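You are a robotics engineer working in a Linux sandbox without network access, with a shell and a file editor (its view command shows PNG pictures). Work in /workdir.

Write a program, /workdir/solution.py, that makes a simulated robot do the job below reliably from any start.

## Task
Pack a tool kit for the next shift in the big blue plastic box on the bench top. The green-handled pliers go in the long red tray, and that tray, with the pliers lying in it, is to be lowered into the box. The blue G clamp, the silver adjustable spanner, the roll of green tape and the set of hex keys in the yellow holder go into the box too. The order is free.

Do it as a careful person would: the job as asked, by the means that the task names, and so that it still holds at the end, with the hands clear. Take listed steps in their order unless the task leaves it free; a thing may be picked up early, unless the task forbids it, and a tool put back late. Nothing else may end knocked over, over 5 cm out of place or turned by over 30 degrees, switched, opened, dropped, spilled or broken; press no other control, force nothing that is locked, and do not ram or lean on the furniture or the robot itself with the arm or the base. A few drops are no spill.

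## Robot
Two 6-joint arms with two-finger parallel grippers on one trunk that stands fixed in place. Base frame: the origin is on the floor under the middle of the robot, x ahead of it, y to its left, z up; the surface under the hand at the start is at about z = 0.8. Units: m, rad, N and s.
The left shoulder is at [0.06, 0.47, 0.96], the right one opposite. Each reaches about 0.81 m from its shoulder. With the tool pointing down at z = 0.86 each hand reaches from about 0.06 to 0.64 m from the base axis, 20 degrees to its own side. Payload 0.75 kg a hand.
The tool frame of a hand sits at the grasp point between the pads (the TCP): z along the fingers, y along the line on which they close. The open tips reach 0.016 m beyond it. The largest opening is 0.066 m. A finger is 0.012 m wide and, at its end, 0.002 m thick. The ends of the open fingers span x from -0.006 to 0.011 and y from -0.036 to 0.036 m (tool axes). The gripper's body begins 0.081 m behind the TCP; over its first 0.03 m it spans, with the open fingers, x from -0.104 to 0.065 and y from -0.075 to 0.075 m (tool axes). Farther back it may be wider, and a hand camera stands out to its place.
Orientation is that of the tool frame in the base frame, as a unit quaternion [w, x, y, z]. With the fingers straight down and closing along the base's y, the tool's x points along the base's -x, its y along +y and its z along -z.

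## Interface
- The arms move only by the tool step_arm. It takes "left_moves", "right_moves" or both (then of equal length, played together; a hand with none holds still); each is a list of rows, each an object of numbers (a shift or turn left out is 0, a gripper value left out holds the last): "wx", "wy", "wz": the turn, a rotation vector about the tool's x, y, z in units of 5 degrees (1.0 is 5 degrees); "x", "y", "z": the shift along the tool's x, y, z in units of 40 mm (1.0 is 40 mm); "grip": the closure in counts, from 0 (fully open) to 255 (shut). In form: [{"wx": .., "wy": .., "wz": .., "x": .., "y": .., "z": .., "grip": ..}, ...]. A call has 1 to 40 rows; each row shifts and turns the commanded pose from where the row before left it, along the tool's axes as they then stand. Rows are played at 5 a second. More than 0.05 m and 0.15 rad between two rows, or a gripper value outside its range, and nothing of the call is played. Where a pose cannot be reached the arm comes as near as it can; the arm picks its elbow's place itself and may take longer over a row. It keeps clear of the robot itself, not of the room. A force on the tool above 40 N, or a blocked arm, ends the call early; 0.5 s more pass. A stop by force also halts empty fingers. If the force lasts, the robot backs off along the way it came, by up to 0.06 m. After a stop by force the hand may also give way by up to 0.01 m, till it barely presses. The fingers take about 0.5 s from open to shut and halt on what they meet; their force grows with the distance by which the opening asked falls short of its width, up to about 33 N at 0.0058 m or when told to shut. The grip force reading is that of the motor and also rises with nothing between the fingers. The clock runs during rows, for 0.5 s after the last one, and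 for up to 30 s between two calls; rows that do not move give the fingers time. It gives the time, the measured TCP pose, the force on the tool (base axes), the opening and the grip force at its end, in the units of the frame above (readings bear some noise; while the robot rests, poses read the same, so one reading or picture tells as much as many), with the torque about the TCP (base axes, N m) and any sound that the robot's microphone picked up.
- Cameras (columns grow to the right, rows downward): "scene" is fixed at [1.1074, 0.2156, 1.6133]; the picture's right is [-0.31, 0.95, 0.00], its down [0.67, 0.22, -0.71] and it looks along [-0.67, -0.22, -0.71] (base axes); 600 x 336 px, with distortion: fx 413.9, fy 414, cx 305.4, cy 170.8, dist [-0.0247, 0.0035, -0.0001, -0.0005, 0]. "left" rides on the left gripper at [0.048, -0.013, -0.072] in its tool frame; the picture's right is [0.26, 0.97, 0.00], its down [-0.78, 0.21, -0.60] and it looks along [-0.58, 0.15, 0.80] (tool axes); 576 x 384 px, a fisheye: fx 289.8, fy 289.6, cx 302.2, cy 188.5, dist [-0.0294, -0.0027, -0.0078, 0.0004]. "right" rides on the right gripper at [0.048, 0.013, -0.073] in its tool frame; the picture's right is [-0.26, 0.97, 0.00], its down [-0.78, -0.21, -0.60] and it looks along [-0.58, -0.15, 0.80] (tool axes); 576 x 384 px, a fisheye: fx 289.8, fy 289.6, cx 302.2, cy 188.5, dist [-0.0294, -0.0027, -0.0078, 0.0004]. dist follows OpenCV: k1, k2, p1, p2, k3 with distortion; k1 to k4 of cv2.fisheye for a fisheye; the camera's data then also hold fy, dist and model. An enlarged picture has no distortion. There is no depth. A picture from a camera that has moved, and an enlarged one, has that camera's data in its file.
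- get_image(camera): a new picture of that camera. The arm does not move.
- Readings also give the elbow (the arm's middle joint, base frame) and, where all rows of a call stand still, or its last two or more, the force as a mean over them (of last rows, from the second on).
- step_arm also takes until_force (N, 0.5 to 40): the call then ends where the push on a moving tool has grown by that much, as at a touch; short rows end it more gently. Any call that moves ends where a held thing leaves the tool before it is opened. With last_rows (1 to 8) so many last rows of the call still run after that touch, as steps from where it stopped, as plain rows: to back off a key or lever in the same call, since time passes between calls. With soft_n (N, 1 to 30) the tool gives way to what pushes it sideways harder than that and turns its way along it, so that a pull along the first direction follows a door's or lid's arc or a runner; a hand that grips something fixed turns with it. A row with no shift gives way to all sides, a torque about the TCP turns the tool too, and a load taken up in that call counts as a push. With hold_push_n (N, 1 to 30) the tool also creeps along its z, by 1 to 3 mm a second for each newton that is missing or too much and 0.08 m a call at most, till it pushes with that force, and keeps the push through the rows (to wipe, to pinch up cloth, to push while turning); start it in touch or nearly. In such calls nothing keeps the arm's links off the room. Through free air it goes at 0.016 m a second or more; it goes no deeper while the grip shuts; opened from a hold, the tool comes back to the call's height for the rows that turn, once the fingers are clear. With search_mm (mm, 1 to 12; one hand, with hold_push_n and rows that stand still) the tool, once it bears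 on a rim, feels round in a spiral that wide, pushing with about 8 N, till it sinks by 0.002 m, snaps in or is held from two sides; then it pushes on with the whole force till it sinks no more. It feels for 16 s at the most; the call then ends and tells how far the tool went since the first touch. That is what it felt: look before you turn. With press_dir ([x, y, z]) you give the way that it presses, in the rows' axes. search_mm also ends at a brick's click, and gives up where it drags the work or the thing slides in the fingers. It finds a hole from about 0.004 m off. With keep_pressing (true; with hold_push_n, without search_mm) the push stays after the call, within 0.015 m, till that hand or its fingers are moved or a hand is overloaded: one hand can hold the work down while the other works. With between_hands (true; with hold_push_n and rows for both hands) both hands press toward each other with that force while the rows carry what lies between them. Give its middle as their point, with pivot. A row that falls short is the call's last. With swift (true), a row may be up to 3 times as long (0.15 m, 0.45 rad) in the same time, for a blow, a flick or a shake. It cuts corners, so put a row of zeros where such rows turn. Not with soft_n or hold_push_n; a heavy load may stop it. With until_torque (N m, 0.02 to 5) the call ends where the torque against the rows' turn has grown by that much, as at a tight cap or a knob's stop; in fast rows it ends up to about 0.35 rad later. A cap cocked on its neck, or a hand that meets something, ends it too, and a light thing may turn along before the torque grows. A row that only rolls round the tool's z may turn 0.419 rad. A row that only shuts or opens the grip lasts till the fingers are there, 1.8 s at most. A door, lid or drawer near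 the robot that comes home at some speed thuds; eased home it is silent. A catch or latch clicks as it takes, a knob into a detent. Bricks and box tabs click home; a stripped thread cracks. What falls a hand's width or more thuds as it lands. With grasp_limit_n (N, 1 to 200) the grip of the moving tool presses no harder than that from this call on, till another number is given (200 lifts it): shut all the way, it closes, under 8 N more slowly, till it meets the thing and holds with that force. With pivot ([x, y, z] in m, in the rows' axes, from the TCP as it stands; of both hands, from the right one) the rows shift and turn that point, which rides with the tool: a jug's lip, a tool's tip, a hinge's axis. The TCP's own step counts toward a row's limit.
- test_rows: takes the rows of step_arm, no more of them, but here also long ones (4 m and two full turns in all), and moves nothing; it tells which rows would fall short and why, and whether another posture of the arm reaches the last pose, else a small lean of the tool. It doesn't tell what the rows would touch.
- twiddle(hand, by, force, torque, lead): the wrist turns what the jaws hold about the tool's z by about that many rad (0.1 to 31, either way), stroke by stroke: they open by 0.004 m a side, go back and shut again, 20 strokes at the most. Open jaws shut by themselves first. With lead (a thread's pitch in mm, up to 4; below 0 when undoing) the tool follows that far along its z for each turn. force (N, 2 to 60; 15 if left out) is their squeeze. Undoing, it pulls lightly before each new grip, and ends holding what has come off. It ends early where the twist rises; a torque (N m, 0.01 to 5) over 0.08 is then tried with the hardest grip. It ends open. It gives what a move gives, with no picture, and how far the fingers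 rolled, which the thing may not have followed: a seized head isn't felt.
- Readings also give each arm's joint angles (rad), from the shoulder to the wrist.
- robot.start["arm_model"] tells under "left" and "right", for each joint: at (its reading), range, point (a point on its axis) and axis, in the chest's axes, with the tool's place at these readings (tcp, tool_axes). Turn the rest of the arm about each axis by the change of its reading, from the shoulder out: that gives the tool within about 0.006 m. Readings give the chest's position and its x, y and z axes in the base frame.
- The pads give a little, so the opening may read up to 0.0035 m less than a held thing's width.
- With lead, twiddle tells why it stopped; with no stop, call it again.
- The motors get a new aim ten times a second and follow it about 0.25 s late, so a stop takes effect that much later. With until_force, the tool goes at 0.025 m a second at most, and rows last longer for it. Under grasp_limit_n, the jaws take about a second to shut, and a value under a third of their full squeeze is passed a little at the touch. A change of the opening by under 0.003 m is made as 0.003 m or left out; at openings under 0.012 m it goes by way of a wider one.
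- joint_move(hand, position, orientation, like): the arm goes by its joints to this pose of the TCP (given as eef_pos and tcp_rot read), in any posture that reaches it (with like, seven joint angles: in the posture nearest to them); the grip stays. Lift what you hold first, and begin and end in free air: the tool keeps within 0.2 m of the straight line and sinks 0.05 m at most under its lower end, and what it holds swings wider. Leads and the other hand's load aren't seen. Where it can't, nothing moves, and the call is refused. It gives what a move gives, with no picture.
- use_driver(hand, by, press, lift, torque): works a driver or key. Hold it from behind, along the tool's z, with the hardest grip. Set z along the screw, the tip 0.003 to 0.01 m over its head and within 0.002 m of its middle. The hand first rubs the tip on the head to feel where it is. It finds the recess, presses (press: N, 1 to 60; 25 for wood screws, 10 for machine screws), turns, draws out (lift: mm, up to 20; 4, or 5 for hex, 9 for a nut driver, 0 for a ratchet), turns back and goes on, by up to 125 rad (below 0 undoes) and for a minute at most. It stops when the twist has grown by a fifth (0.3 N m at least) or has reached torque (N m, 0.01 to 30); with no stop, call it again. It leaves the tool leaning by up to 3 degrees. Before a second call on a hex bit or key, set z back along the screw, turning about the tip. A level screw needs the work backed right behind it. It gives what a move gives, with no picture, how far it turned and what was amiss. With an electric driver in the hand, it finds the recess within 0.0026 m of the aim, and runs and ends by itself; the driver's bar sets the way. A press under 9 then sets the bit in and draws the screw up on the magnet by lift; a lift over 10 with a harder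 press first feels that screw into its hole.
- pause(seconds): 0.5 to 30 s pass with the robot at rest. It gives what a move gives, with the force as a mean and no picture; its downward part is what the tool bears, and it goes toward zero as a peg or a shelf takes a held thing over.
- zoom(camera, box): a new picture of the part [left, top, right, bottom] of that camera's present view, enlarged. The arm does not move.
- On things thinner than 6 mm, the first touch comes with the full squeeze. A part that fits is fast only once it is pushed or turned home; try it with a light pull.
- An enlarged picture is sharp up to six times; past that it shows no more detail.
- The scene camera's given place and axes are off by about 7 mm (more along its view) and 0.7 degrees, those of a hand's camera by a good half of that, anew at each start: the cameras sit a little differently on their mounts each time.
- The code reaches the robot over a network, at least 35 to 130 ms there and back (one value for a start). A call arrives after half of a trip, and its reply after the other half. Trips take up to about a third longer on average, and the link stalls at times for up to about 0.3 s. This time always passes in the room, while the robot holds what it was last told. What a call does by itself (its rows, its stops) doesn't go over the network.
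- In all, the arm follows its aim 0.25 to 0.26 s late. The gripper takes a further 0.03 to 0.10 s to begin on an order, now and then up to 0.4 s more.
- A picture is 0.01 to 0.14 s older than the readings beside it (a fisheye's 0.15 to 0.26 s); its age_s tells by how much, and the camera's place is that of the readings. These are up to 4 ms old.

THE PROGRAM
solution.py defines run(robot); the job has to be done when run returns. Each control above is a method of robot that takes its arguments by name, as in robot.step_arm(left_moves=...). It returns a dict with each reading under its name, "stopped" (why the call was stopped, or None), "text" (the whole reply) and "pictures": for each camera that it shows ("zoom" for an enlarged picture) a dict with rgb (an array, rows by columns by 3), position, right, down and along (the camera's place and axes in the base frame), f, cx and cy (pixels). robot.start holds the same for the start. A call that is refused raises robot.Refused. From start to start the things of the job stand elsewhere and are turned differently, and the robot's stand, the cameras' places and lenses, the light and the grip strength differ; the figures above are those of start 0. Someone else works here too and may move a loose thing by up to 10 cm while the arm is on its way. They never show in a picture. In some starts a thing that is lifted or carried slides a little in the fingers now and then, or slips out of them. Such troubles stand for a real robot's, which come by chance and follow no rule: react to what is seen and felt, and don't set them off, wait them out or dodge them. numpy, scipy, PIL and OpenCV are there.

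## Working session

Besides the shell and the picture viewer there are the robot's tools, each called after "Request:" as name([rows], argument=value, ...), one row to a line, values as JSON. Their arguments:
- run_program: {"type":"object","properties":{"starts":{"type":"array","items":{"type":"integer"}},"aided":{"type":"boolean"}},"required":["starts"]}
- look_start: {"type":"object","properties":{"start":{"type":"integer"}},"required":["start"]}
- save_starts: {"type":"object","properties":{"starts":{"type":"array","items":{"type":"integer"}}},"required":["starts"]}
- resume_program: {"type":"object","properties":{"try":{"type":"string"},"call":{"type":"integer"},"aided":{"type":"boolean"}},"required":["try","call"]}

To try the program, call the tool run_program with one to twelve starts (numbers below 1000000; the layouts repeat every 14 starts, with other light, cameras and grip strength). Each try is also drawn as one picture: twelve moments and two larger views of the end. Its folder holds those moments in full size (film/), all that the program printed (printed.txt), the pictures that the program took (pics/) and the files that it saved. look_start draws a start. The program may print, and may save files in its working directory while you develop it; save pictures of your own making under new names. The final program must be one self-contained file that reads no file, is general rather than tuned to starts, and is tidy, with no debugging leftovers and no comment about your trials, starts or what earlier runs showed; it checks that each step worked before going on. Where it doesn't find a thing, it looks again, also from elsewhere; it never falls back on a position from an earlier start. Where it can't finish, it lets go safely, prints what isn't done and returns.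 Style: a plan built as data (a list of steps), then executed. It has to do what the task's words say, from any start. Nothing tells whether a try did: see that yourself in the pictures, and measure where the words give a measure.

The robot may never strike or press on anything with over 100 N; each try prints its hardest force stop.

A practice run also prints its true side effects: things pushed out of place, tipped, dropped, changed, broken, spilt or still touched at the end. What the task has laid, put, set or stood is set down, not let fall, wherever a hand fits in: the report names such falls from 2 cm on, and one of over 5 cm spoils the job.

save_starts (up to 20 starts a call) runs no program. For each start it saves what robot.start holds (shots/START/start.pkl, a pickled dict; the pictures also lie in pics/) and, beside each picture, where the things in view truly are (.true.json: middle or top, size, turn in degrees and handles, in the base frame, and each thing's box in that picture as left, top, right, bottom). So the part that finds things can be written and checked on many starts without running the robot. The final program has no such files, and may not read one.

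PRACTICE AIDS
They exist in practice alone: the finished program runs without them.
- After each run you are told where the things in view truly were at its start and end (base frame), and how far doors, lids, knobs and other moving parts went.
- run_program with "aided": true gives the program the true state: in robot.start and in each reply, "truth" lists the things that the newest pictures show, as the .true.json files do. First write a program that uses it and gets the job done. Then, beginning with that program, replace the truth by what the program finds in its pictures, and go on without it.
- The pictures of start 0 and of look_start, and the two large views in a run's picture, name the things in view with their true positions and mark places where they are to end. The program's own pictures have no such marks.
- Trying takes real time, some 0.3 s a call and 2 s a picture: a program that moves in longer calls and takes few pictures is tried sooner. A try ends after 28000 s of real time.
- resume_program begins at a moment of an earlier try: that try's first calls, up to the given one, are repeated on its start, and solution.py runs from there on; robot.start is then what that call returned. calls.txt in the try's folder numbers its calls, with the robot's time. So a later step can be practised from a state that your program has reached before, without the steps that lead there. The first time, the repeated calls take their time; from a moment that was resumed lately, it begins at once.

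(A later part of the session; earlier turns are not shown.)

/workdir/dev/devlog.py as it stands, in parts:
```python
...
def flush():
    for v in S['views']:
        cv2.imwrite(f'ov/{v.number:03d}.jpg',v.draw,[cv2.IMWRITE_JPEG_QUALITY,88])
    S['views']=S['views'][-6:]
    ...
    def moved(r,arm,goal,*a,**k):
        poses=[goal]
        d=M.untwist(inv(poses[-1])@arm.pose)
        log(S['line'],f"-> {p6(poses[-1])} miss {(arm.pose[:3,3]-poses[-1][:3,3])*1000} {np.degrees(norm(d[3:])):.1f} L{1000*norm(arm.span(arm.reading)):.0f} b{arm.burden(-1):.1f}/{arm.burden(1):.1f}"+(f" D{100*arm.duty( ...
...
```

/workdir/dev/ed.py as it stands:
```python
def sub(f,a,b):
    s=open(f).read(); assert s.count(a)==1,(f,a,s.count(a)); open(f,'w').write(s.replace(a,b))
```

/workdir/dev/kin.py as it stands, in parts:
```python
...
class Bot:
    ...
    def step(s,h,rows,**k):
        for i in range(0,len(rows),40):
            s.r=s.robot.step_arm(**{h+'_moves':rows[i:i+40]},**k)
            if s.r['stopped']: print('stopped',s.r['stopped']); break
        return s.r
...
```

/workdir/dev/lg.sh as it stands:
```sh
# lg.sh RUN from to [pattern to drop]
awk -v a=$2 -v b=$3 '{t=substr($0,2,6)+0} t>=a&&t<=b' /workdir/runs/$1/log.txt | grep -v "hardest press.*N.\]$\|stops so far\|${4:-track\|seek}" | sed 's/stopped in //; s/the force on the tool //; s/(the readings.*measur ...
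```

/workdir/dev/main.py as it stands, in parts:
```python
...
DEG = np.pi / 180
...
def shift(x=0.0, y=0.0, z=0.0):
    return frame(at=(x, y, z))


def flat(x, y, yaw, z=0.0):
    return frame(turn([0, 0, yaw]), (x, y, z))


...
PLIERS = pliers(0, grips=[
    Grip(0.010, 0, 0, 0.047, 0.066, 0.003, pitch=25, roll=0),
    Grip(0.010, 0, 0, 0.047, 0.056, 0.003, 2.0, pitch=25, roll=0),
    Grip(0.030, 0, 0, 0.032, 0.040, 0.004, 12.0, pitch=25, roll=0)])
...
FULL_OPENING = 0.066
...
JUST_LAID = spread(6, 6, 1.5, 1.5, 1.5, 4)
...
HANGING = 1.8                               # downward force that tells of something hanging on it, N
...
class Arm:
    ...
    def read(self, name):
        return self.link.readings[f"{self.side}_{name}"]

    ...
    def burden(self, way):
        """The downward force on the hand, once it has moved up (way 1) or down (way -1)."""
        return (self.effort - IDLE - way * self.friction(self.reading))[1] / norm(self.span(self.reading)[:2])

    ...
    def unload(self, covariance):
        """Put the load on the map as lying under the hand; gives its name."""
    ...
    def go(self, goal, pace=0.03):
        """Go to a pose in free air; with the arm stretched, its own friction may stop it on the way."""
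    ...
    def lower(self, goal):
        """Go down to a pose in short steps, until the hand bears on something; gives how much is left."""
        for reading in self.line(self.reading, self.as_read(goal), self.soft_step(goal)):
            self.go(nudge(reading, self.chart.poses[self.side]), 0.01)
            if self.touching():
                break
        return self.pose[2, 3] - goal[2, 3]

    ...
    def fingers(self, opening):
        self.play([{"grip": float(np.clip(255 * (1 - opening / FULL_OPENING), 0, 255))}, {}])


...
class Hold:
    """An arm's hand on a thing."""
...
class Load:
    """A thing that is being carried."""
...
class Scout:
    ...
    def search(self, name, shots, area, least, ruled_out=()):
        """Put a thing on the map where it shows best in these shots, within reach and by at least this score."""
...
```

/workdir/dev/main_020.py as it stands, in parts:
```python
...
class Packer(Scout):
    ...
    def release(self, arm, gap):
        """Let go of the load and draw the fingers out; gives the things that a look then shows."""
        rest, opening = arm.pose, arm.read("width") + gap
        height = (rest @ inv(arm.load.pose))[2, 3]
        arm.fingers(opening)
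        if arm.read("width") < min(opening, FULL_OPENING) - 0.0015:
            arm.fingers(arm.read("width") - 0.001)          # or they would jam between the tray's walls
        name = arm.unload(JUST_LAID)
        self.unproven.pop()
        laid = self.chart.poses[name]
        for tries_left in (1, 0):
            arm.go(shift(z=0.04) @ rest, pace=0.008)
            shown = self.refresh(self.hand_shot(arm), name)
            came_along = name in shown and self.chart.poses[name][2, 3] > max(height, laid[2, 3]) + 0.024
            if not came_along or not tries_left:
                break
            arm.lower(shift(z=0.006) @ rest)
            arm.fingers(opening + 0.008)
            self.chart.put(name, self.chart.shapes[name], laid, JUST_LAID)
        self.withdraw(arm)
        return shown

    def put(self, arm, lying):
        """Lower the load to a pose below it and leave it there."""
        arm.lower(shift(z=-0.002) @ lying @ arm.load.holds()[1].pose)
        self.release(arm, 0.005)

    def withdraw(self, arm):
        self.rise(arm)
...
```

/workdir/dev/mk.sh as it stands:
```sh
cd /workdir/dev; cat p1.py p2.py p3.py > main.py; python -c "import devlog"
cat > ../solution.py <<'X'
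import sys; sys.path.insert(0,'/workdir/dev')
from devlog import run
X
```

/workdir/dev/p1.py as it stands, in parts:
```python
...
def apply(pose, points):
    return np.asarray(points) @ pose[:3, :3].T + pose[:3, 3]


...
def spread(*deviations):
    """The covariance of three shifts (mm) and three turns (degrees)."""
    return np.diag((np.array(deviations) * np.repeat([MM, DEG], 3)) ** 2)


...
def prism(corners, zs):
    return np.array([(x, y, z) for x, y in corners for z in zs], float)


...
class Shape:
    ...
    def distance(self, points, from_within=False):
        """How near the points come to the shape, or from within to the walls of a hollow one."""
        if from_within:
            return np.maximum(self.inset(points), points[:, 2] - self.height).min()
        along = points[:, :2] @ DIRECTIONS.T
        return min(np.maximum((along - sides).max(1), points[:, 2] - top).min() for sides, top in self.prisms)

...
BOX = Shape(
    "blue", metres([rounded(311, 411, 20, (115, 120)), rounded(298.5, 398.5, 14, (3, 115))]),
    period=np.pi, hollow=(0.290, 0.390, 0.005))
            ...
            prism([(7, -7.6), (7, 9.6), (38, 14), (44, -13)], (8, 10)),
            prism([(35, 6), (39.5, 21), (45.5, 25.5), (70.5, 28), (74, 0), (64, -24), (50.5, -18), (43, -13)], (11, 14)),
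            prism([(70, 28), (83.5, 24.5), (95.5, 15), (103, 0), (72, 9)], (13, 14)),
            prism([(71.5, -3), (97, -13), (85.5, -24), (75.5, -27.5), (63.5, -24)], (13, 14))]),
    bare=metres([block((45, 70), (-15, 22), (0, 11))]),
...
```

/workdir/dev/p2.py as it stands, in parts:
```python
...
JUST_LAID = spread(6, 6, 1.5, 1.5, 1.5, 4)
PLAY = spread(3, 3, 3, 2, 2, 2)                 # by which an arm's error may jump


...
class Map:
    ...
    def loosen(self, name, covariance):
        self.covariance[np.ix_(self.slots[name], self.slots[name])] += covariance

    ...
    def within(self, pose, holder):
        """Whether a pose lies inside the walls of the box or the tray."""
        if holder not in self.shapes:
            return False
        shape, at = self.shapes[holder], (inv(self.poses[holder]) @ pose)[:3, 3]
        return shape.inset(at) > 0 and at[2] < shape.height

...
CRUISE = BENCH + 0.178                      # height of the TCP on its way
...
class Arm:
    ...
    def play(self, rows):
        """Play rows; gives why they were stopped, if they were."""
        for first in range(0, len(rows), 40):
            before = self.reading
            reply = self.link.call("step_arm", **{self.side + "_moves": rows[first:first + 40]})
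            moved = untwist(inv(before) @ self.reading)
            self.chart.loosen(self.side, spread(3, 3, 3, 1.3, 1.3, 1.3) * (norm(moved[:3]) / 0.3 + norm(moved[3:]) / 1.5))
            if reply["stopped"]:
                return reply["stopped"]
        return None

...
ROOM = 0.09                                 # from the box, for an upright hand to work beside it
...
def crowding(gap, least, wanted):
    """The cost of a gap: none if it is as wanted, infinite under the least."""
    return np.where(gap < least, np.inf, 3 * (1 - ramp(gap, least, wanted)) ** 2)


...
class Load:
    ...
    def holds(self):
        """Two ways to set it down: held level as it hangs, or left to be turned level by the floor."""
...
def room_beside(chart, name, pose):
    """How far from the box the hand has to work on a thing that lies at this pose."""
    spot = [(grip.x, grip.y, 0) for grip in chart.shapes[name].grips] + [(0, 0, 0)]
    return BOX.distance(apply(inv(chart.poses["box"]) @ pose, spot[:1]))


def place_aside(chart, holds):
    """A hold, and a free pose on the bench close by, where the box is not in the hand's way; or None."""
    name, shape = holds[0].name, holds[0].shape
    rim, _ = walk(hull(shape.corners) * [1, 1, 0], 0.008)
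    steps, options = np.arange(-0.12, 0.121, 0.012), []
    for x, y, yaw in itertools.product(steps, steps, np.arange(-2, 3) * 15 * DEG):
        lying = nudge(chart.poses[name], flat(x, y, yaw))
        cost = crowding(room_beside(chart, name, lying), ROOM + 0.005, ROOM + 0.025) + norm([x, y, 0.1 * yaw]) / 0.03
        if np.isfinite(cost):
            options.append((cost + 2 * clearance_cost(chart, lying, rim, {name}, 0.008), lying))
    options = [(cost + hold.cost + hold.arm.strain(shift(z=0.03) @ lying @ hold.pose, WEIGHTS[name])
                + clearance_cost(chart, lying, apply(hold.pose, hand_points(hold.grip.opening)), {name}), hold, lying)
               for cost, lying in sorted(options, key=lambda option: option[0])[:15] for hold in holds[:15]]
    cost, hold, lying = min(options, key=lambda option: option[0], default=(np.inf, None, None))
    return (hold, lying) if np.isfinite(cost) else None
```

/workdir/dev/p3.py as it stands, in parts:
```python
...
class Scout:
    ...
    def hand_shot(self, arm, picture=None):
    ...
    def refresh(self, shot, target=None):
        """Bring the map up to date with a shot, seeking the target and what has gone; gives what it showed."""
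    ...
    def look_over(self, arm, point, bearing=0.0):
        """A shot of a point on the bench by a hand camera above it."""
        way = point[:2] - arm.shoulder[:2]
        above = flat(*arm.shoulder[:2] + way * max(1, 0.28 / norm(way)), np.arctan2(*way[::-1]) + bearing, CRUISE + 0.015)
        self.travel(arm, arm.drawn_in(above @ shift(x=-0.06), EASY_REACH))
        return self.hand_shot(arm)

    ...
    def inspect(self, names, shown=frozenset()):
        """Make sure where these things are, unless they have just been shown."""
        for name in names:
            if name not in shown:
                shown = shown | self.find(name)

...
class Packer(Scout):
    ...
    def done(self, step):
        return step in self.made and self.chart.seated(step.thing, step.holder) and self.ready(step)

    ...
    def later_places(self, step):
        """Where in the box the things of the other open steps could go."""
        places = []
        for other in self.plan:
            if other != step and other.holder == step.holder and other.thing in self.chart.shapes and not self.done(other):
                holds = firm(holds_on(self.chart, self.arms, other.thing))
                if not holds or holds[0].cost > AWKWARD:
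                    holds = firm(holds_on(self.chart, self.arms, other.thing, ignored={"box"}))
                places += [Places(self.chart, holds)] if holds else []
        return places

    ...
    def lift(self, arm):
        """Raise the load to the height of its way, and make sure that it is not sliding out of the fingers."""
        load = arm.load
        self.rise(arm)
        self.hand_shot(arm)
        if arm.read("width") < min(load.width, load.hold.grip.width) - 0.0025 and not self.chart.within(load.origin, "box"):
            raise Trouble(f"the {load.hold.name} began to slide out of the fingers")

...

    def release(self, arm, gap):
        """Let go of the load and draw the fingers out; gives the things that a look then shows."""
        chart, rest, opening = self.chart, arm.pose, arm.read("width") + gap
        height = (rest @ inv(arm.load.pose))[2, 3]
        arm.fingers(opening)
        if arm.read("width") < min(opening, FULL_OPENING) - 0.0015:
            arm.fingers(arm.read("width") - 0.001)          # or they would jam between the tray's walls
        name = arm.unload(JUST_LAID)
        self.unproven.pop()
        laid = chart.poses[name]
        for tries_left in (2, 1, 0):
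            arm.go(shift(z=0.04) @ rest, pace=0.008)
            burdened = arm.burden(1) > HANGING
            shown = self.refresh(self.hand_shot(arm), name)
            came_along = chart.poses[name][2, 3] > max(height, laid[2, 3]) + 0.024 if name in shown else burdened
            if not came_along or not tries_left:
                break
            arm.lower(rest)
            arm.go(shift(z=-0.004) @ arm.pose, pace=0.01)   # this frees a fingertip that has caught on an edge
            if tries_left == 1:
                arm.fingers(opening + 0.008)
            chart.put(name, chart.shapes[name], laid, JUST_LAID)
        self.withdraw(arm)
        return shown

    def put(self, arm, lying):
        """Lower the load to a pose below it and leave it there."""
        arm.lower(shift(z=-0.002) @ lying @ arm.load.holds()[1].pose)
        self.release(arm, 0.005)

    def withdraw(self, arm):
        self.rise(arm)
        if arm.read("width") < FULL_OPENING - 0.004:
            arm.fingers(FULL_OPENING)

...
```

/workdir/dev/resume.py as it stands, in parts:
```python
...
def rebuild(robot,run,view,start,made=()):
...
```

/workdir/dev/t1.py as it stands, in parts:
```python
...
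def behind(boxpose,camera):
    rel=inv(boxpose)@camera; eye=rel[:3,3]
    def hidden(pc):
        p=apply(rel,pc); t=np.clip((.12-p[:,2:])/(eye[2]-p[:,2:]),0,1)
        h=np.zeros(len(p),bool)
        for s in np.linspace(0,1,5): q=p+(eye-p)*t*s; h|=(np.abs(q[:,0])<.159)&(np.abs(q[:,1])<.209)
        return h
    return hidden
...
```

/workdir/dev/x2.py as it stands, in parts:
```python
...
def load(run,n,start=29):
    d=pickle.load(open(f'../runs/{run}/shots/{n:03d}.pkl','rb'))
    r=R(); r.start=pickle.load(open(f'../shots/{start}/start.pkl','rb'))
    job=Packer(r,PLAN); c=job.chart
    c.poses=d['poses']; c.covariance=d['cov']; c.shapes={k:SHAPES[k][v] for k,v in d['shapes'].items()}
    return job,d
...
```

View /workdir/dev/t.png

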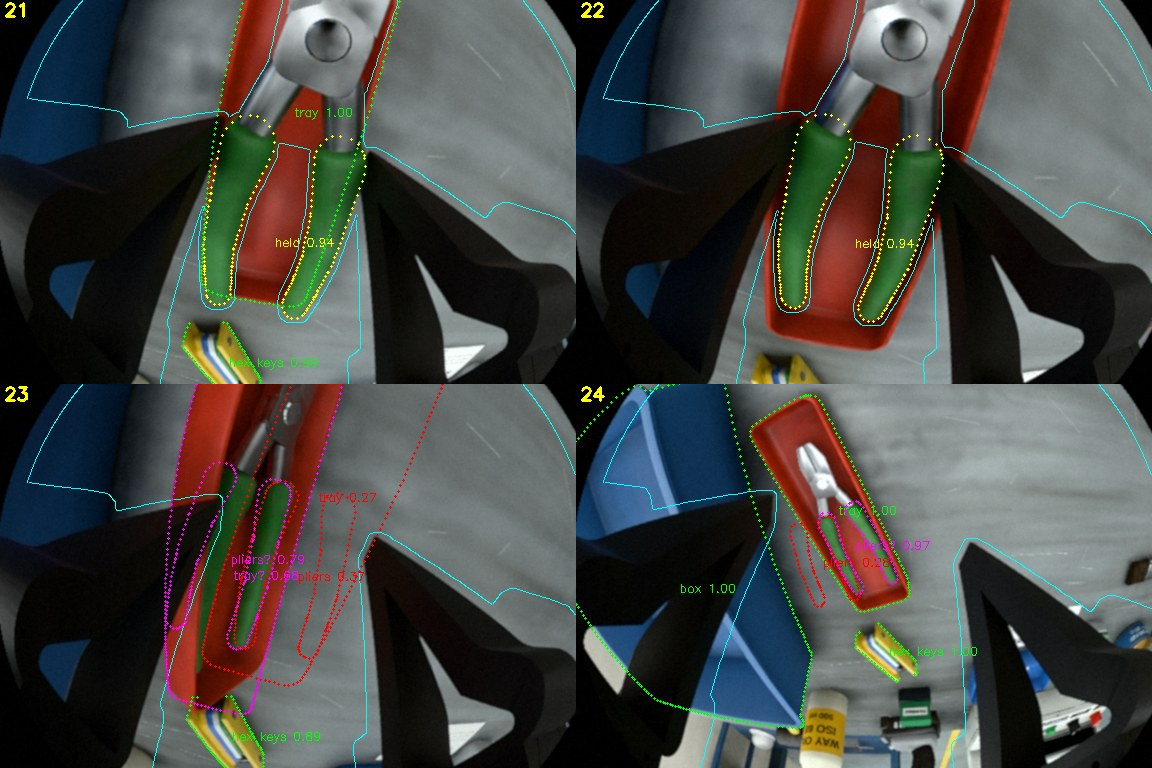

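```bash
cd /workdir/dev; cat > y1.py <<'E'
import glob,re,pickle,sys,os
import numpy as np
rows=[]
for d in sorted(glob.glob('/workdir/runs/0[23]*_start*')):
    if int(os.path.basename(d)[:3])<int(sys.argv[1]) or not os.path.exists(d+'/log.txt'): continue
    L=open(d+'/log.txt').read().split('\n'); name=None; held=False
    for i,l in enumerate(L):
        m=re.search(r'PICK (\w+( keys)?)',l)
        if m: name=m.group(1); held=False
        if 'slipped' in l or 'missed' in l: held=False
        m=re.search(r'w ([\d.]+) grip (\d+)',l)
        if m and int(m.group(2))==255: held=True
        elif m and held:
            held=False
            nxt=[x for x in L[i+1:i+5] if ' -> ' in x]
            if not nxt: continue
            b=float(re.search(r' b[-\d.]+/([-\d.]+)',nxt[0]).group(1)); Ls=int(re.search(r' L(\d+)',nxt[0]).group(1))
            vs=[x for x in L[i+1:i+14] if re.search(r'  v\d+ ',x)]
            if not vs: continue
            v=int(re.search(r'v(\d+)',vs[0]).group(1)); vs=[x for x in vs if f' v{v} ' in x]
            try: t=pickle.load(open(f'{d}/shots/{v:03d}.pkl','rb'))['truth']
            except Exception: continue
            if name not in t: continue
            ok=any(f'track {name}' in x and ' ok ' in x for x in vs); ad=any(f'adopt {name}' in x for x in vs)
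            tr=[x for x in vs if 'track tray' in x]
            trs=re.search(r'track tray (\S+ \w+)',tr[0]).group(1) if tr and name=='pliers' else ''
            rows.append((os.path.basename(d),l[1:7],name,b,Ls,ok,ad,trs,t[name]['tilt'],t[name]['foot_top_z'],t['tray']['tilt'] if name=='pliers' else 0))
print(len(rows))
for n in ['pliers','tray','spanner','clamp','hex keys','tape']:
    R=[r for r in rows if r[2]==n]; b=np.array([r[3] for r in R])
    print(n,len(R),'burden pct',np.percentile(b,[5,25,50,75,95,100]).round(1),'tracked',sum(r[5] for r in R),'adopted',sum(r[6] for r in R))
    for r in R:
        if r[3]>1.8 or (r[8]>15 and r[8]<165) or r[10]>3 or (n=='pliers' and 'FAIL' in r[7]): print('   ',*r)
E
python y1.py 24
```

```text
244
pliers 34 burden pct [-1.1 -0.5  0.   0.3  0.6  2.7] tracked 33 adopted 1
    031_start60  120.2 pliers 2.7 487 False True 0.27/0.68 FAIL 55 [0.798, 0.85] 56
tray 48 burden pct [-0.3  0.2  0.4  0.6  1.   1.3] tracked 48 adopted 0
spanner 32 burden pct [-0.3 -0.1  0.4  0.7  1.1  1.2] tracked 32 adopted 0
clamp 61 burden pct [-0.8 -0.4 -0.1  0.6  1.   1.2] tracked 55 adopted 2
    029_start29  642.0 clamp 0.5 573 False False  160 [0.789, 0.857] 0
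hex keys 35 burden pct [-0.1  0.2  0.6  0.8  1.4  1.7] tracked 34 adopted 0
tape 34 burden pct [-0.3  0.1  0.6  0.9  1.4  1.6] tracked 33 adopted 0
    027_start32  629.5 tape 1.0 546 False False  28 [0.799, 0.856] 0
```

```bash
cd /workdir/dev; cat > y2.py <<'E'
import glob,re,pickle,sys,os
import numpy as np
for d in sorted(glob.glob('/workdir/runs/0[23]*_start*')):
    if int(os.path.basename(d)[:3])<int(sys.argv[1]) or not os.path.exists(d+'/log.txt'): continue
    L=open(d+'/log.txt').read().split('\n'); name=None; held=False
    for i,l in enumerate(L):
        m=re.search(r'PICK (\w+( keys)?)',l)
        if m: name=m.group(1); held=False
        if 'slipped' in l or 'missed' in l: held=False
        m=re.search(r'w ([\d.]+) grip (\d+)',l)
        if m and int(m.group(2))==255: held=True
        elif m and held:
            held=False
            if name!='pliers': continue
            v=int(re.search(r'v(\d+)',L[i-1]).group(1)) if ' held ' in L[i-1] else None
            if v is None:
                vs=[x for x in L[i-5:i] if ' held ' in x]
                if not vs: continue
                v=int(re.search(r'v(\d+)',vs[-1]).group(1))
            mv=[x for x in L[i-8:i] if ' -> ' in x][-1]
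            try: t=[pickle.load(open(f'{d}/shots/{k:03d}.pkl','rb'))['truth'] for k in (v-1,v,v+1)]
            except Exception: continue
            y=np.radians(t[1]['tray']['yaw']); n=np.array([-np.sin(y),np.cos(y)])
            c=[np.array(k['tray']['centre'][:2]) for k in t]
            p=np.array(t[1]['pliers']['centre']); yp=np.radians(t[1]['pliers']['yaw']); pp=p[:2]+np.array([-np.sin(yp),np.cos(yp)])*.0075
            print(os.path.basename(d)[1:].replace('_start',':'),'w',m.group(1),'tray moved %2.0f %2.0f'%(1000*(c[1]-c[0])@n,1000*(c[2]-c[1])@n),'off %4.1f'%(1000*(pp-c[1])@n),'z',p[2],t[2]['pliers']['centre'][2],'tilt',t[1]['pliers']['tilt'],re.search(r' b[-\d.]+',mv).group(0))
E
python y2.py 24; cat resume.py
```

```text
27:27 w 51.1 tray moved  1 -1 off -0.8 z 0.822 0.812 tilt 8  b0.3
27:29 w 52.7 tray moved  0  0 off -0.2 z 0.828 0.812 tilt 12  b0.6
27:31 w 51.0 tray moved  0  0 off  0.0 z 0.827 0.812 tilt 12  b0.8
27:32 w 50.8 tray moved -0  0 off  0.6 z 0.828 0.812 tilt 13  b0.5
27:33 w 51.2 tray moved -0  2 off  2.3 z 0.826 0.812 tilt 11  b1.1
27:36 w 51.1 tray moved  0  0 off -0.2 z 0.825 0.812 tilt 10  b0.8
27:38 w 51.0 tray moved  0 -1 off -1.3 z 0.826 0.812 tilt 11  b0.4
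27:39 w 51.2 tray moved  0  0 off -0.2 z 0.826 0.812 tilt 12  b0.3
29:29 w 51.3 tray moved  0  0 off  1.1 z 0.826 0.812 tilt 11  b0.4
29:30 w 50.2 tray moved  0  0 off -0.2 z 0.826 0.812 tilt 11  b0.6
29:32 w 51.1 tray moved -0  0 off  0.6 z 0.828 0.812 tilt 12  b-0.1
29:34 w 51.2 tray moved  0  1 off  1.3 z 0.825 0.812 tilt 11  b0.7
29:35 w 50.6 tray moved  1  0 off -0.1 z 0.824 0.812 tilt 10  b0.7
29:43 w 51.5 tray moved  0  0 off -0.5 z 0.826 0.812 tilt 11  b0.6
29:46 w 51.3 tray moved -0  1 off  0.6 z 0.827 0.812 tilt 12  b1.1
29:47 w 51.3 tray moved  0  0 off -0.8 z 0.829 0.812 tilt 13  b1.0
29:52 w 48.5 tray moved  0  0 off -0.2 z 0.825 0.812 tilt 11  b1.0
30:30 w 49.6 tray moved -0  0 off -0.2 z 0.828 0.812 tilt 13  b0.7
30:41 w 51.0 tray moved  0  1 off  1.3 z 0.822 0.812 tilt 8  b-0.1
30:43 w 51.1 tray moved  0 -1 off -0.9 z 0.827 0.812 tilt 12  b0.9
30:57 w 50.7 tray moved -1  1 off -14.4 z 0.824 0.812 tilt 170  b0.4
30:58 w 51.1 tray moved  0 -2 off -0.1 z 0.828 0.812 tilt 13  b0.9
30:60 w 50.8 tray moved  0  0 off  0.4 z 0.827 0.812 tilt 12  b0.7
30:61 w 51.3 tray moved  0  0 off  0.1 z 0.828 0.812 tilt 13  b0.9
30:64 w 51.2 tray moved  1  0 off  0.7 z 0.826 0.812 tilt 12  b0.5
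30:66 w 51.1 tray moved -1  1 off  0.7 z 0.825 0.812 tilt 10  b-0.2
30:69 w 51.0 tray moved  0  2 off  0.7 z 0.828 0.812 tilt 13  b0.1
31:57 w 51.0 tray moved -1  0 off  0.5 z 0.828 0.812 tilt 13  b-0.1
31:60 w 51.1 tray moved -0 -20 off  0.5 z 0.826 0.824 tilt 11  b1.0
31:66 w 51.2 tray moved  0  0 off  0.7 z 0.825 0.812 tilt 11  b0.0
31:71 w 49.2 tray moved -0  1 off  0.3 z 0.828 0.812 tilt 12  b0.7
31:74 w 50.8 tray moved -0  1 off  1.6 z 0.826 0.812 tilt 12  b0.6
31:80 w 51.0 tray moved  0 -3 off -0.2 z 0.828 0.812 tilt 13  b0.7
"""Rebuild a Packer at a moment of an earlier try (hands empty)."""
import pickle,glob,numpy as np
import main as M, devlog
from main import *
def rebuild(robot,run,view,start,made=()):
    class R:
        Refused=robot.Refused
        def __getattr__(s,k): return getattr(robot,k)
    r=R(); r.start=pickle.load(open(f'/workdir/shots/{start}/start.pkl','rb'))
    devlog.install(robot)
    job=Packer(r,PLAN); job.link.call('pause',seconds=.5)
    for f in sorted(glob.glob(f'/workdir/runs/{run}/shots/*.pkl')):
        if int(f[-7:-4])>view: break
        d=pickle.load(open(f,'rb'))
        for a in job.arms:
            if a.side==d['sensor']: a.mount=d['mount']; job.whites[a.side]=d['white']
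    job.chart.poses=d['poses']; job.chart.covariance=d['cov']; job.chart.shapes={n:SHAPES[n][k] for n,k in d['shapes'].items()}
    job.made={s for s in PLAN if s.thing in made}
    return job
```

```bash
cd /workdir/dev; python - <<'E'
from ed import sub
sub('p3.py','''        chart, rest, opening = self.chart, arm.pose, arm.read("width") + gap
        height = (rest @ inv(arm.load.pose))[2, 3]
        arm.fingers(opening)
        if arm.read("width") < min(opening, FULL_OPENING) - 0.0015:
            arm.fingers(arm.read("width") - 0.001)          # or they would jam between the tray's walls
        name = arm.unload(JUST_LAID)
        self.unproven.pop()
        laid = chart.poses[name]
        for tries_left in (2, 1, 0):
            arm.go(shift(z=0.04) @ rest, pace=0.008)
            burdened = arm.burden(1) > HANGING
            shown = self.refresh(self.hand_shot(arm), name)
            came_along = chart.poses[name][2, 3] > max(height, laid[2, 3]) + 0.024 if name in shown else burdened
            if not came_along or not tries_left:
                break
            arm.lower(rest)
            arm.go(shift(z=-0.004) @ arm.pose, pace=0.01)   # this frees a fingertip that has caught on an edge
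            if tries_left == 1:
                arm.fingers(opening + 0.008)
            chart.put(name, chart.shapes[name], laid, JUST_LAID)
        self.withdraw(arm)
        return shown
''','''        rest, opening = arm.pose, arm.read("width") + gap
        height = (rest @ inv(arm.load.pose))[2, 3]
        arm.fingers(opening)
        if arm.read("width") < min(opening, FULL_OPENING) - 0.0015:
            arm.fingers(arm.read("width") - 0.001)          # or they would jam between the tray's walls
        self.unproven.pop()
        shown = self.draw_out(arm, arm.unload(JUST_LAID), rest, height)
        self.withdraw(arm)
        return shown

    def draw_out(self, arm, name, rest, height):
        """Raise the open fingers off a thing that was let go at this height, and make sure that it stays behind."""
        chart, laid = self.chart, self.chart.poses[name]
        for tries_left in (2, 1, 0):
            arm.go(shift(z=0.04) @ rest, pace=0.008)
            burdened = arm.burden(1) > HANGING
            shown = self.refresh(self.hand_shot(arm), name)
            stayed = not burdened and name in shown and chart.poses[name][2, 3] < max(height, laid[2, 3]) + 0.024
            if stayed or not tries_left:
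                return shown
            arm.lower(rest)
            arm.go(shift(z=-0.004) @ arm.pose, pace=0.01)   # this frees a fingertip that has caught on an edge
            if tries_left == 1:
                arm.fingers(arm.read("width") + 0.008)
            chart.put(name, chart.shapes[name], laid, JUST_LAID)
''')
E
sh mk.sh; sed -n 70,78p /workdir/runs/031_start60/calls.txt | cut -c1-120; ls /workdir/shots | tr '\n' ' '
cat > ../solution.py <<'E'
import sys; sys.path.insert(0,'/workdir/dev')
from resume import *
def run(robot):
    job=rebuild(robot,'031_start60',22,60)
    arm=job.arms[0]
    rest=arm.pose
    job.chart.put('pliers',PLIERS,flat(.4723,.3077,-175.3*DEG,.8034),JUST_LAID)
    shown=job.draw_out(arm,'pliers',rest,.8192)
    job.withdraw(arm)
    job.inspect(['tray','pliers'])
    devlog.flush()
E
```

```text
70 117.4 s step_arm
71 118.5 s pause
72 118.6 s get_image
73 120.2 s step_arm
74 122.5 s step_arm
75 123.7 s pause
76 123.9 s get_image
77 130.9 s step_arm
78 132.2 s step_arm
0 1 10 11 12 13 14 15 16 17 18 19 2 20 21 22 23 24 25 26 27 28 29 3 30 31 32 33 4 5 6 7 8 9 
```

Request:
save_starts(starts=[60])

```text
shots/60: start.pkl, pics/000_scene.true.json, pics/000_right.true.json, pics/000_left.true.json
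```

Request:
resume_program(try="031_start60", call=73, aided=true)

```text
start 60: the program ran to its end; ended at 147 s after 14 calls; force stops 0; side effects: none; picture: runs/034_start60/film.png
truly, at the start (base frame, m): pliers middle [0.422, 0.413, 0.808], turned 179.0 degrees; pin tray middle [0.458, 0.309, 0.812], turned 4.0 degrees; parts tote middle [0.505, 0.05, 0.86], turned -90.0 degrees; g clamp middle [0.349, -0.182, 0.813], turned -7.0 degrees; adjustable spanner middle [0.39, -0.395, 0.808], turned 16.0 degrees; insulating tape middle [0.74, -0.279, 0.809], turned -41.0 degrees; hex key set middle [0.684, 0.315, 0.814], turned 28.0 degrees
truly, at the end (base frame, m): pliers middle [0.467, 0.317, 0.812], turned -176.0 degrees; pin tray middle [0.458, 0.303, 0.812], turned 8.0 degrees; parts tote middle [0.505, 0.05, 0.86], turned -90.0 degrees; g clamp middle [0.349, -0.182, 0.813], turned -7.0 degrees; adjustable spanner middle [0.39, -0.395, 0.808], turned 16.0 degrees; insulating tape middle [0.74, -0.279, 0.809], turned -41.0 degrees; hex key set middle [0.684, 0.315, 0.814], turned 28.0 degrees; route card middle [0.675, 0.55, 0.801], turned -90.0 degrees; zinc screw middle [0.743, 0.51, 0.809], turned -12.0 degrees; pre-inked stamp middle [0.815, 0.35, 0.834], turned -90.0 degrees
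```

```bash
cd /workdir/dev; sh lg.sh 034_start60 0 999 "zzz" | cut -c1-150; python - <<'E'
import pickle,glob
for f in sorted(glob.glob('/workdir/runs/034_start60/shots/*.pkl')):
    d=pickle.load(open(f,'rb')); print(f[-7:],[(d['truth'][k]['centre'],d['truth'][k]['tilt']) for k in ('tray','pliers')])
E
```

```text
[ 123.8]    #2 l8 F [ -1   1 -11] w 51.1 -> (470.8 307.7 879.1 | -0.5 11.6 yaw 3.7) miss [ 0.5 -0.2 -1.6] 0.3 L487 b15.2/2.8
[ 124.9]   v3 left track tray 0.28/0.68 FAIL (459.4 307.0 800.4 | 0.0 -0.1 yaw 4.4) err [-2.6 15.   0.4] yaw 1.4
[ 124.9]   v3 left seek tray ['0.72/0.60@[499. 288.]', '0.68/0.63@[508. 289.]', '0.67/0.65@[510. 289.]']
[ 124.9]   v3 adopt tray (499.9 288.1 800.2 | -0.0 0.0 yaw 3.4) err [37.9 -3.9  0.2] yaw 0.4
[ 124.9]   v3 left track pliers 0.66/0.93 FAIL (512.8 288.6 803.1 | 0.0 -0.2 yaw -176.3) err [40.3 -3.9  5.1] yaw 3.7
[ 124.9]   v3 left seek pliers ['0.72/0.61@[474. 286.]', '0.71/0.63@[473. 281.]', '0.68/0.65@[473. 278.]']
[ 124.9]   v3 adopt pliers (474.4 285.5 803.3 | -0.0 0.1 yaw 175.3) err [ 3.  -7.   5.3] yaw -4.7
[ 124.9]   v3 left track hex keys 0.96/0.69 ok (685.3 312.9 799.8 | -0.1 -0.1 yaw 27.1) err [ 1.3 -2.1 -0.2] yaw -0.9
[ 134.7]    #5 l4 F [ 3 -2  4] w 51.1 -> (471.7 307.2 864.3 | -0.3 11.2 yaw 3.8) miss [ 0.4 -2.2  0.9] 0.4 L485 b-7.8/-20.2
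[ 136.0]    #6 l3 F [2 0 1] w 51.1 -> (472.1 305.0 861.3 | -0.5 11.4 yaw 3.5) miss [0.8 1.  1.6] 0.3 L484 b3.8/-8.6
[ 137.6]    #7 l5 F [ 2 -1 -8] w 51.1 -> (470.8 307.7 879.1 | -0.5 11.6 yaw 3.7) miss [ 0.7 -1.3 -0.2] 0.5 L487 b12.1/-0.3
[ 138.8]   v4 left track tray 0.19/0.64 FAIL (500.9 288.0 800.1 | 0.0 0.0 yaw 3.4) err [ 42.9 -15.    0.1] yaw -4.6
[ 138.8]   v4 left seek tray ['1.00/0.63@[461. 301.]']
[ 138.8]   v4 adopt tray (460.6 301.1 799.8 | 0.0 -0.0 yaw 8.1) err [ 2.6 -1.9 -0.2] yaw 0.1
[ 138.8]   v4 left track pliers 0.78/0.87 FAIL (430.6 318.4 803.2 | -0.0 0.0 yaw -170.6) err [-37.7   8.8   1.2] yaw 5.4
[ 138.8]   v4 left seek pliers ['0.89/1.00@[469. 308.]']
[ 138.8]   v4 adopt pliers (469.1 307.3 802.7 | -0.0 -0.1 yaw -176.6) err [ 1.7 -2.2  0.7] yaw -0.6
[ 138.8]   v4 left track hex keys 0.97/0.80 ok (685.3 312.9 799.8 | -0.1 -0.0 yaw 27.1) err [ 1.3 -2.1 -0.2] yaw -0.9
[ 142.5]    #10 l9 F [-1  1 -8] w 51.1 -> (471.1 307.0 978.0 | -0.9 11.2 yaw 3.4) miss [-1.1  2.   0.8] 0.4 L518 b12.0/-0.4
[ 143.8]    #11 l2 F [-3  0 -8] w 65.9 grip 0 gf 0.1
[ 143.8] FIND tray cpu 10
[ 145.9]    #12 l7 F [15 -5  2] w 65.9 -> (405.0 324.4 993.0 | 0.0 0.0 yaw -22.9) miss [-0.   0.4  1.7] 0.7 L436 b12.1/-1.2
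[ 147.0]   v5 left track box 1.00/0.37 ok (504.3 48.1 800.3 | 0.0 -0.0 yaw 89.8) err [-0.7 -1.9  0.3] yaw -0.2
[ 147.0]   v5 left track tray 1.00/0.88 ok (458.6 300.9 799.9 | -0.0 -0.1 yaw 8.2) err [ 0.6 -2.1 -0.1] yaw 0.2
[ 147.0]   v5 left track pliers 0.95/1.00 ok (468.3 307.2 802.6 | -0.0 -0.1 yaw -176.3) err [ 0.8 -2.3  0.6] yaw -0.3
[ 147.0]   v5 left track hex keys 1.00/1.00 ok (685.2 313.0 799.8 | -0.1 -0.0 yaw 27.1) err [ 1.2 -2.  -0.2] yaw -0.9
003.pkl [([0.462, 0.292, 0.833], 50), ([0.472, 0.3, 0.823], 50)]
004.pkl [([0.458, 0.303, 0.812], 0), ([0.467, 0.317, 0.812], 1)]
005.pkl [([0.458, 0.303, 0.812], 0), ([0.467, 0.317, 0.812], 1)]
```

```bash
cd /workdir/dev; python - <<'E'
import re
s=open('p3.py').read()
a=s.index('    def release(self, arm, gap):'); b=s.index('    def put(self, arm, lying):')
s=s[:a]+'''    def release(self, arm, gap):
        """Let go of the load and draw the fingers out; gives the things that a look then shows."""
        rest, opening = arm.pose, arm.read("width") + gap
        height = (rest @ inv(arm.load.pose))[2, 3]
        arm.fingers(opening)
        if arm.read("width") < min(opening, FULL_OPENING) - 0.0015:
            arm.fingers(arm.read("width") - 0.001)          # or they would jam between the tray's walls
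        self.unproven.pop()
        name = arm.unload(JUST_LAID)
        laid = self.chart.poses[name]
        for tries_left in (2, 1, 0):
            shown = self.draw_out(arm, rest, name, max(height, laid[2, 3]))
            if shown or not tries_left:
                break
            arm.lower(rest)
            arm.go(shift(z=-0.004) @ arm.pose, pace=0.01)   # this frees a fingertip that has caught on an edge
            if tries_left == 1:
                arm.fingers(opening + 0.008)
            self.chart.put(name, self.chart.shapes[name], laid, JUST_LAID)
        self.withdraw(arm)
        return shown

    def draw_out(self, arm, rest, name, height):
        """Raise the open fingers; gives what a look then shows, provided that the thing has stayed at its height."""
        for rise in (0.016, 0.04):
            arm.go(shift(z=rise) @ rest, pace=0.008)
            if arm.burden(1) > HANGING:
                return set()
        shown = self.refresh(self.hand_shot(arm), name)
        return shown if name in shown and self.chart.poses[name][2, 3] < height + 0.024 else set()

'''+s[b:]
open('p3.py','w').write(s)
E
sh mk.sh
cat > ../solution.py <<'E'
import sys; sys.path.insert(0,'/workdir/dev')
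from resume import *
def run(robot):
    job=rebuild(robot,'031_start60',22,60)
    arm=job.arms[0]
    d=pickle.load(open('/workdir/runs/031_start60/shots/022.pkl','rb'))
    _,pose,_,w=d['loads']['left']
    hold=Hold(arm,'pliers',PLIERS,PLIERS.grips[0],pose,0)
    arm.load=Load(hold,pose,w,np.eye(4),{},2.1); job.unproven.append(hold)
    job.inspect(['tray','pliers'],job.release(arm,.004))
    devlog.flush()
E
```

```text
(no output)
```

Request:
resume_program(try="031_start60", call=72, aided=true)

```text
start 60: the program ran to its end; ended at 130 s after 8 calls; force stops 0; side effects: none; picture: runs/035_start60/film.png
truly, at the start (base frame, m): pliers middle [0.422, 0.413, 0.808], turned 179.0 degrees; pin tray middle [0.458, 0.309, 0.812], turned 4.0 degrees; parts tote middle [0.505, 0.05, 0.86], turned -90.0 degrees; g clamp middle [0.349, -0.182, 0.813], turned -7.0 degrees; adjustable spanner middle [0.39, -0.395, 0.808], turned 16.0 degrees; insulating tape middle [0.74, -0.279, 0.809], turned -41.0 degrees; hex key set middle [0.684, 0.315, 0.814], turned 28.0 degrees
truly, at the end (base frame, m): pliers middle [0.47, 0.318, 0.812], turned -176.0 degrees; pin tray middle [0.459, 0.309, 0.812], turned 4.0 degrees; parts tote middle [0.505, 0.05, 0.86], turned -90.0 degrees; g clamp middle [0.349, -0.182, 0.813], turned -7.0 degrees; adjustable spanner middle [0.39, -0.395, 0.808], turned 16.0 degrees; insulating tape middle [0.74, -0.279, 0.809], turned -41.0 degrees; hex key set middle [0.684, 0.315, 0.814], turned 28.0 degrees; route card middle [0.675, 0.55, 0.801], turned -90.0 degrees; zinc screw middle [0.743, 0.51, 0.809], turned -12.0 degrees; pre-inked stamp middle [0.815, 0.35, 0.834], turned -90.0 degrees; oil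 bottle cap middle [0.835, 0.19, 1.003], turned -90.0 degrees; oil bottle middle [0.835, 0.19, 0.904], turned -90.0 degrees; zinc screw middle [0.783, 0.51, 0.809], turned -12.0 degrees; screw tray middle [0.775, 0.52, 0.817], turned -88.0 degrees; zinc screw middle [0.767, 0.53, 0.809], turned 168.0 degrees; zinc screw middle [0.807, 0.53, 0.809], turned 168.0 degrees
```

```bash
cd /workdir/dev; sh lg.sh 035_start60 0 999 "hex keys\|box" | cut -c1-150
```

```text
[ 121.0]    #2 l2 F [ 5 -2  4] w 51.1 grip 57 gf 0.0
[ 122.7]    #3 l5 F [-1  1 -9] w 51.1 -> (470.9 308.1 855.1 | -0.3 11.7 yaw 3.6) miss [ 1.  -0.5  0.3] 0.3 L483 b11.4/-1.0
[ 124.3]    #4 l5 F [-1  0 -9] w 51.1 -> (470.9 308.1 879.1 | -0.3 11.7 yaw 3.6) miss [-0.2  0.   0.6] 0.5 L487 b12.0/-0.4
[ 125.5]   v3 left track tray 1.00/0.65 ok (459.6 307.1 800.4 | 0.0 -0.1 yaw 4.3) err [ 0.6 -1.9  0.4] yaw 0.3
[ 125.5]   v3 left track pliers 0.96/1.00 ok (471.2 308.1 803.5 | -0.2 -0.8 yaw -175.8) err [ 0.6 -2.4  1.5] yaw 0.2
[ 128.4]    #7 l9 F [ 0  1 -9] w 51.1 -> (470.8 308.0 978.0 | -0.7 11.5 yaw 3.4) miss [-0.4  0.   1.5] 0.1 L520 b11.6/-0.8
[ 129.7]    #8 l2 F [-1  1 -8] w 65.9 grip 0 gf 0.0
```

```bash
cd /workdir; python - <<'E'
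s=open('solution.py').read()
s=s.replace("    job.inspect(","    f=arm.fingers; n=[0]\n    def g(o):\n        n[0]+=1\n        if n[0]>1: f(o)\n    arm.fingers=g\n    job.inspect(").replace(".004))","0.0))")
open('solution.py','w').write(s)
E
```

```text
(no output)
```

Request:
resume_program(try="031_start60", call=73, aided=true)

```text
start 60: the program ran to its end; ended at 135 s after 10 calls; force stops 0; side effects: none; picture: runs/036_start60/film.png
truly, at the start (base frame, m): pliers middle [0.422, 0.413, 0.808], turned 179.0 degrees; pin tray middle [0.458, 0.309, 0.812], turned 4.0 degrees; parts tote middle [0.505, 0.05, 0.86], turned -90.0 degrees; g clamp middle [0.349, -0.182, 0.813], turned -7.0 degrees; adjustable spanner middle [0.39, -0.395, 0.808], turned 16.0 degrees; insulating tape middle [0.74, -0.279, 0.809], turned -41.0 degrees; hex key set middle [0.684, 0.315, 0.814], turned 28.0 degrees
truly, at the end (base frame, m): pliers middle [0.476, 0.315, 0.812], turned -179.0 degrees; pin tray middle [0.464, 0.306, 0.812], turned 1.0 degrees; parts tote middle [0.505, 0.05, 0.86], turned -90.0 degrees; g clamp middle [0.349, -0.182, 0.813], turned -7.0 degrees; adjustable spanner middle [0.39, -0.395, 0.808], turned 16.0 degrees; insulating tape middle [0.74, -0.279, 0.809], turned -41.0 degrees; hex key set middle [0.684, 0.315, 0.814], turned 28.0 degrees; route card middle [0.675, 0.55, 0.801], turned -90.0 degrees; zinc screw middle [0.743, 0.51, 0.809], turned -12.0 degrees; pre-inked stamp middle [0.815, 0.35, 0.834], turned -90.0 degrees; oil bottle cap middle [0.835, 0.19, 1.003], turned -90.0 degrees; oil bottle middle [0.835, 0.19, 0.904], turned -90.0 degrees; zinc screw middle [0.783, 0.51, 0.809], turned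 -12.0 degrees; screw tray middle [0.775, 0.52, 0.817], turned -88.0 degrees; zinc screw middle [0.767, 0.53, 0.809], turned 168.0 degrees; zinc screw middle [0.807, 0.53, 0.809], turned 168.0 degrees
```

```bash
cd /workdir/dev; sh lg.sh 036_start60 0 999 "hex keys\|box" | cut -c1-150
```

```text
[ 123.2]    #2 l5 F [  0   1 -11] w 51.1 -> (470.8 307.7 855.1 | -0.5 11.6 yaw 3.7) miss [ 1.1  0.2 -0.9] 0.2 L482 b15.3/2.9
[ 124.7]    #3 l4 F [-2  1  6] w 51.1 -> (470.8 307.7 839.1 | -0.5 11.6 yaw 3.7) miss [-0.2  0.1  0.1] 0.6 L480 b-1.9/-14.3
[ 125.9]    #4 l3 F [ 5 -1 15] w 50.8 -> (470.6 307.8 835.2 | -0.4 11.8 yaw 3.1) miss [ 0.3 -0.3  3.8] 0.2 L480 b-8.3/-20.7
[ 127.6]    #5 l5 F [ 0  1 -8] w 51.1 -> (470.8 307.7 855.1 | -0.5 11.6 yaw 3.7) miss [ 4.7 -1.7  8.7] 2.0 L482 b11.6/-0.7
[ 129.3]    #6 l5 F [-1  0 -8] w 51.1 -> (470.8 307.7 879.1 | -0.5 11.6 yaw 3.7) miss [-0.2  0.3  1.1] 0.4 L486 b12.0/-0.4
[ 130.4]   v3 left track tray 1.00/0.62 ok (460.8 306.6 800.3 | 0.0 -0.1 yaw 3.3) err [-3.2  0.6  0.3] yaw 2.3
[ 130.4]   v3 left track pliers 0.95/1.00 ok (472.4 308.4 803.5 | -0.5 -1.3 yaw -177.1) err [-4.   0.9  1.5] yaw 1.9
[ 133.5]    #9 l9 F [-1  0 -8] w 51.1 -> (468.0 308.5 978.0 | -0.5 10.9 yaw 4.0) miss [-1.2  0.2  0.1] 0.1 L518 b11.5/-0.9
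[ 134.7]    #10 l2 F [ 2  0 -7] w 65.9 grip 0 gf 0.1
```

```bash
cd /workdir/dev; python - <<'E'
from ed import sub
sub('p2.py','''        cost = crowding(room_beside(chart, name, lying), ROOM + 0.005, ROOM + 0.025) + norm([x, y, 0.1 * yaw]) / 0.03
        if np.isfinite(cost):
''','''        cost = crowding(room_beside(chart, name, lying), ROOM + 0.005, ROOM + 0.025) + norm([x, y, 0.1 * yaw]) / 0.03
        cost += max(norm(lying[:2, 3] - holds[0].arm.shoulder[:2]) - 0.6, 0) / 0.02
        if np.isfinite(cost):
''')
sub('p1.py','''            prism([(35, 6), (39.5, 21), (45.5, 25.5), (70.5, 28), (74, 0), (64, -24), (50.5, -18), (43, -13)], (11, 14)),
''','''            prism([(35, 6), (39.5, 21), (45.5, 25.5), (70.5, 28), (74, 0), (64, -24), (50.5, -18), (43, -13)],
                  (11, 14)),
''')
sub('p2.py','''            self.chart.loosen(self.side, spread(3, 3, 3, 1.3, 1.3, 1.3) * (norm(moved[:3]) / 0.3 + norm(moved[3:]) / 1.5))
''','''            self.chart.loosen(self.side, DRIFT * (norm(moved[:3]) / 0.3 + norm(moved[3:]) / 1.5))
''')
sub('p2.py','''PLAY = spread(3, 3, 3, 2, 2, 2)                 # by which an arm's error may jump
''','''DRIFT = spread(3, 3, 3, 1.3, 1.3, 1.3)          # by which an arm's error changes on a way of 0.3 m
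PLAY = spread(3, 3, 3, 2, 2, 2)                 # by which it may jump
''')
sub('p3.py','''        above = flat(*arm.shoulder[:2] + way * max(1, 0.28 / norm(way)), np.arctan2(*way[::-1]) + bearing, CRUISE + 0.015)
''','''        x, y = arm.shoulder[:2] + way * max(1, 0.28 / norm(way))
        above = flat(x, y, np.arctan2(*way[::-1]) + bearing, CRUISE + 0.015)
''')
sub('p3.py','''            if other != step and other.holder == step.holder and other.thing in self.chart.shapes and not self.done(other):
''','''            pending = other != step and other.holder == step.holder and not self.done(other)
            if pending and other.thing in self.chart.shapes:
''')
sub('p3.py','''        if arm.read("width") < min(load.width, load.hold.grip.width) - 0.0025 and not self.chart.within(load.origin, "box"):
''','''        narrowed = arm.read("width") < min(load.width, load.hold.grip.width) - 0.0025
        if narrowed and not self.chart.within(load.origin, "box"):
''')
sub('p2.py','''    spot = [(grip.x, grip.y, 0) for grip in chart.shapes[name].grips] + [(0, 0, 0)]
    return BOX.distance(apply(inv(chart.poses["box"]) @ pose, spot[:1]))
''','''    spot = next(((grip.x, grip.y, 0) for grip in chart.shapes[name].grips), (0, 0, 0))
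    return BOX.distance(apply(inv(chart.poses["box"]) @ pose, [spot]))
''')
E
sh mk.sh; awk 'length>120{print FILENAME": "FNR": "length}' p1.py p2.py p3.py; python plan2.py 1 2>&1 | cut -c1-600
```

```text
1 ASIDE tray l g(10,31) p-8 r0 c0.3 [96. 36.] 30 | plie: l g(10,0) p0 r0 c0.0 L259/540 D41/78 b42 C0.0 | tray: l g(-39,31) p28 r-8 c4.5 L477/494 D77/81 b11 C1.9 | span: r g(6,1) p-32 r0 c1.2 L328/567 D58/95 b12 C0.9 | ASIDE clamp r g(-36,6) p-24 r0 c3.8 [ -0. -60.] -30 | clam: r g(14,39) p-28 r8 c1.9 L413/524 D81/97 b10 C7.8 | ASIDE hex keys l g(38,0) p-32 r-12 c14.6 [-24.  84.] 0 | hex : l g(0,0) p-20 r-8 c1.3 L529/538 D91/82 b29 C1.3 | tape: r g(-24,0) p-38 r8 c7.8 L578/572 D90/86 b16 C4.7 TIP7 True 31s
```

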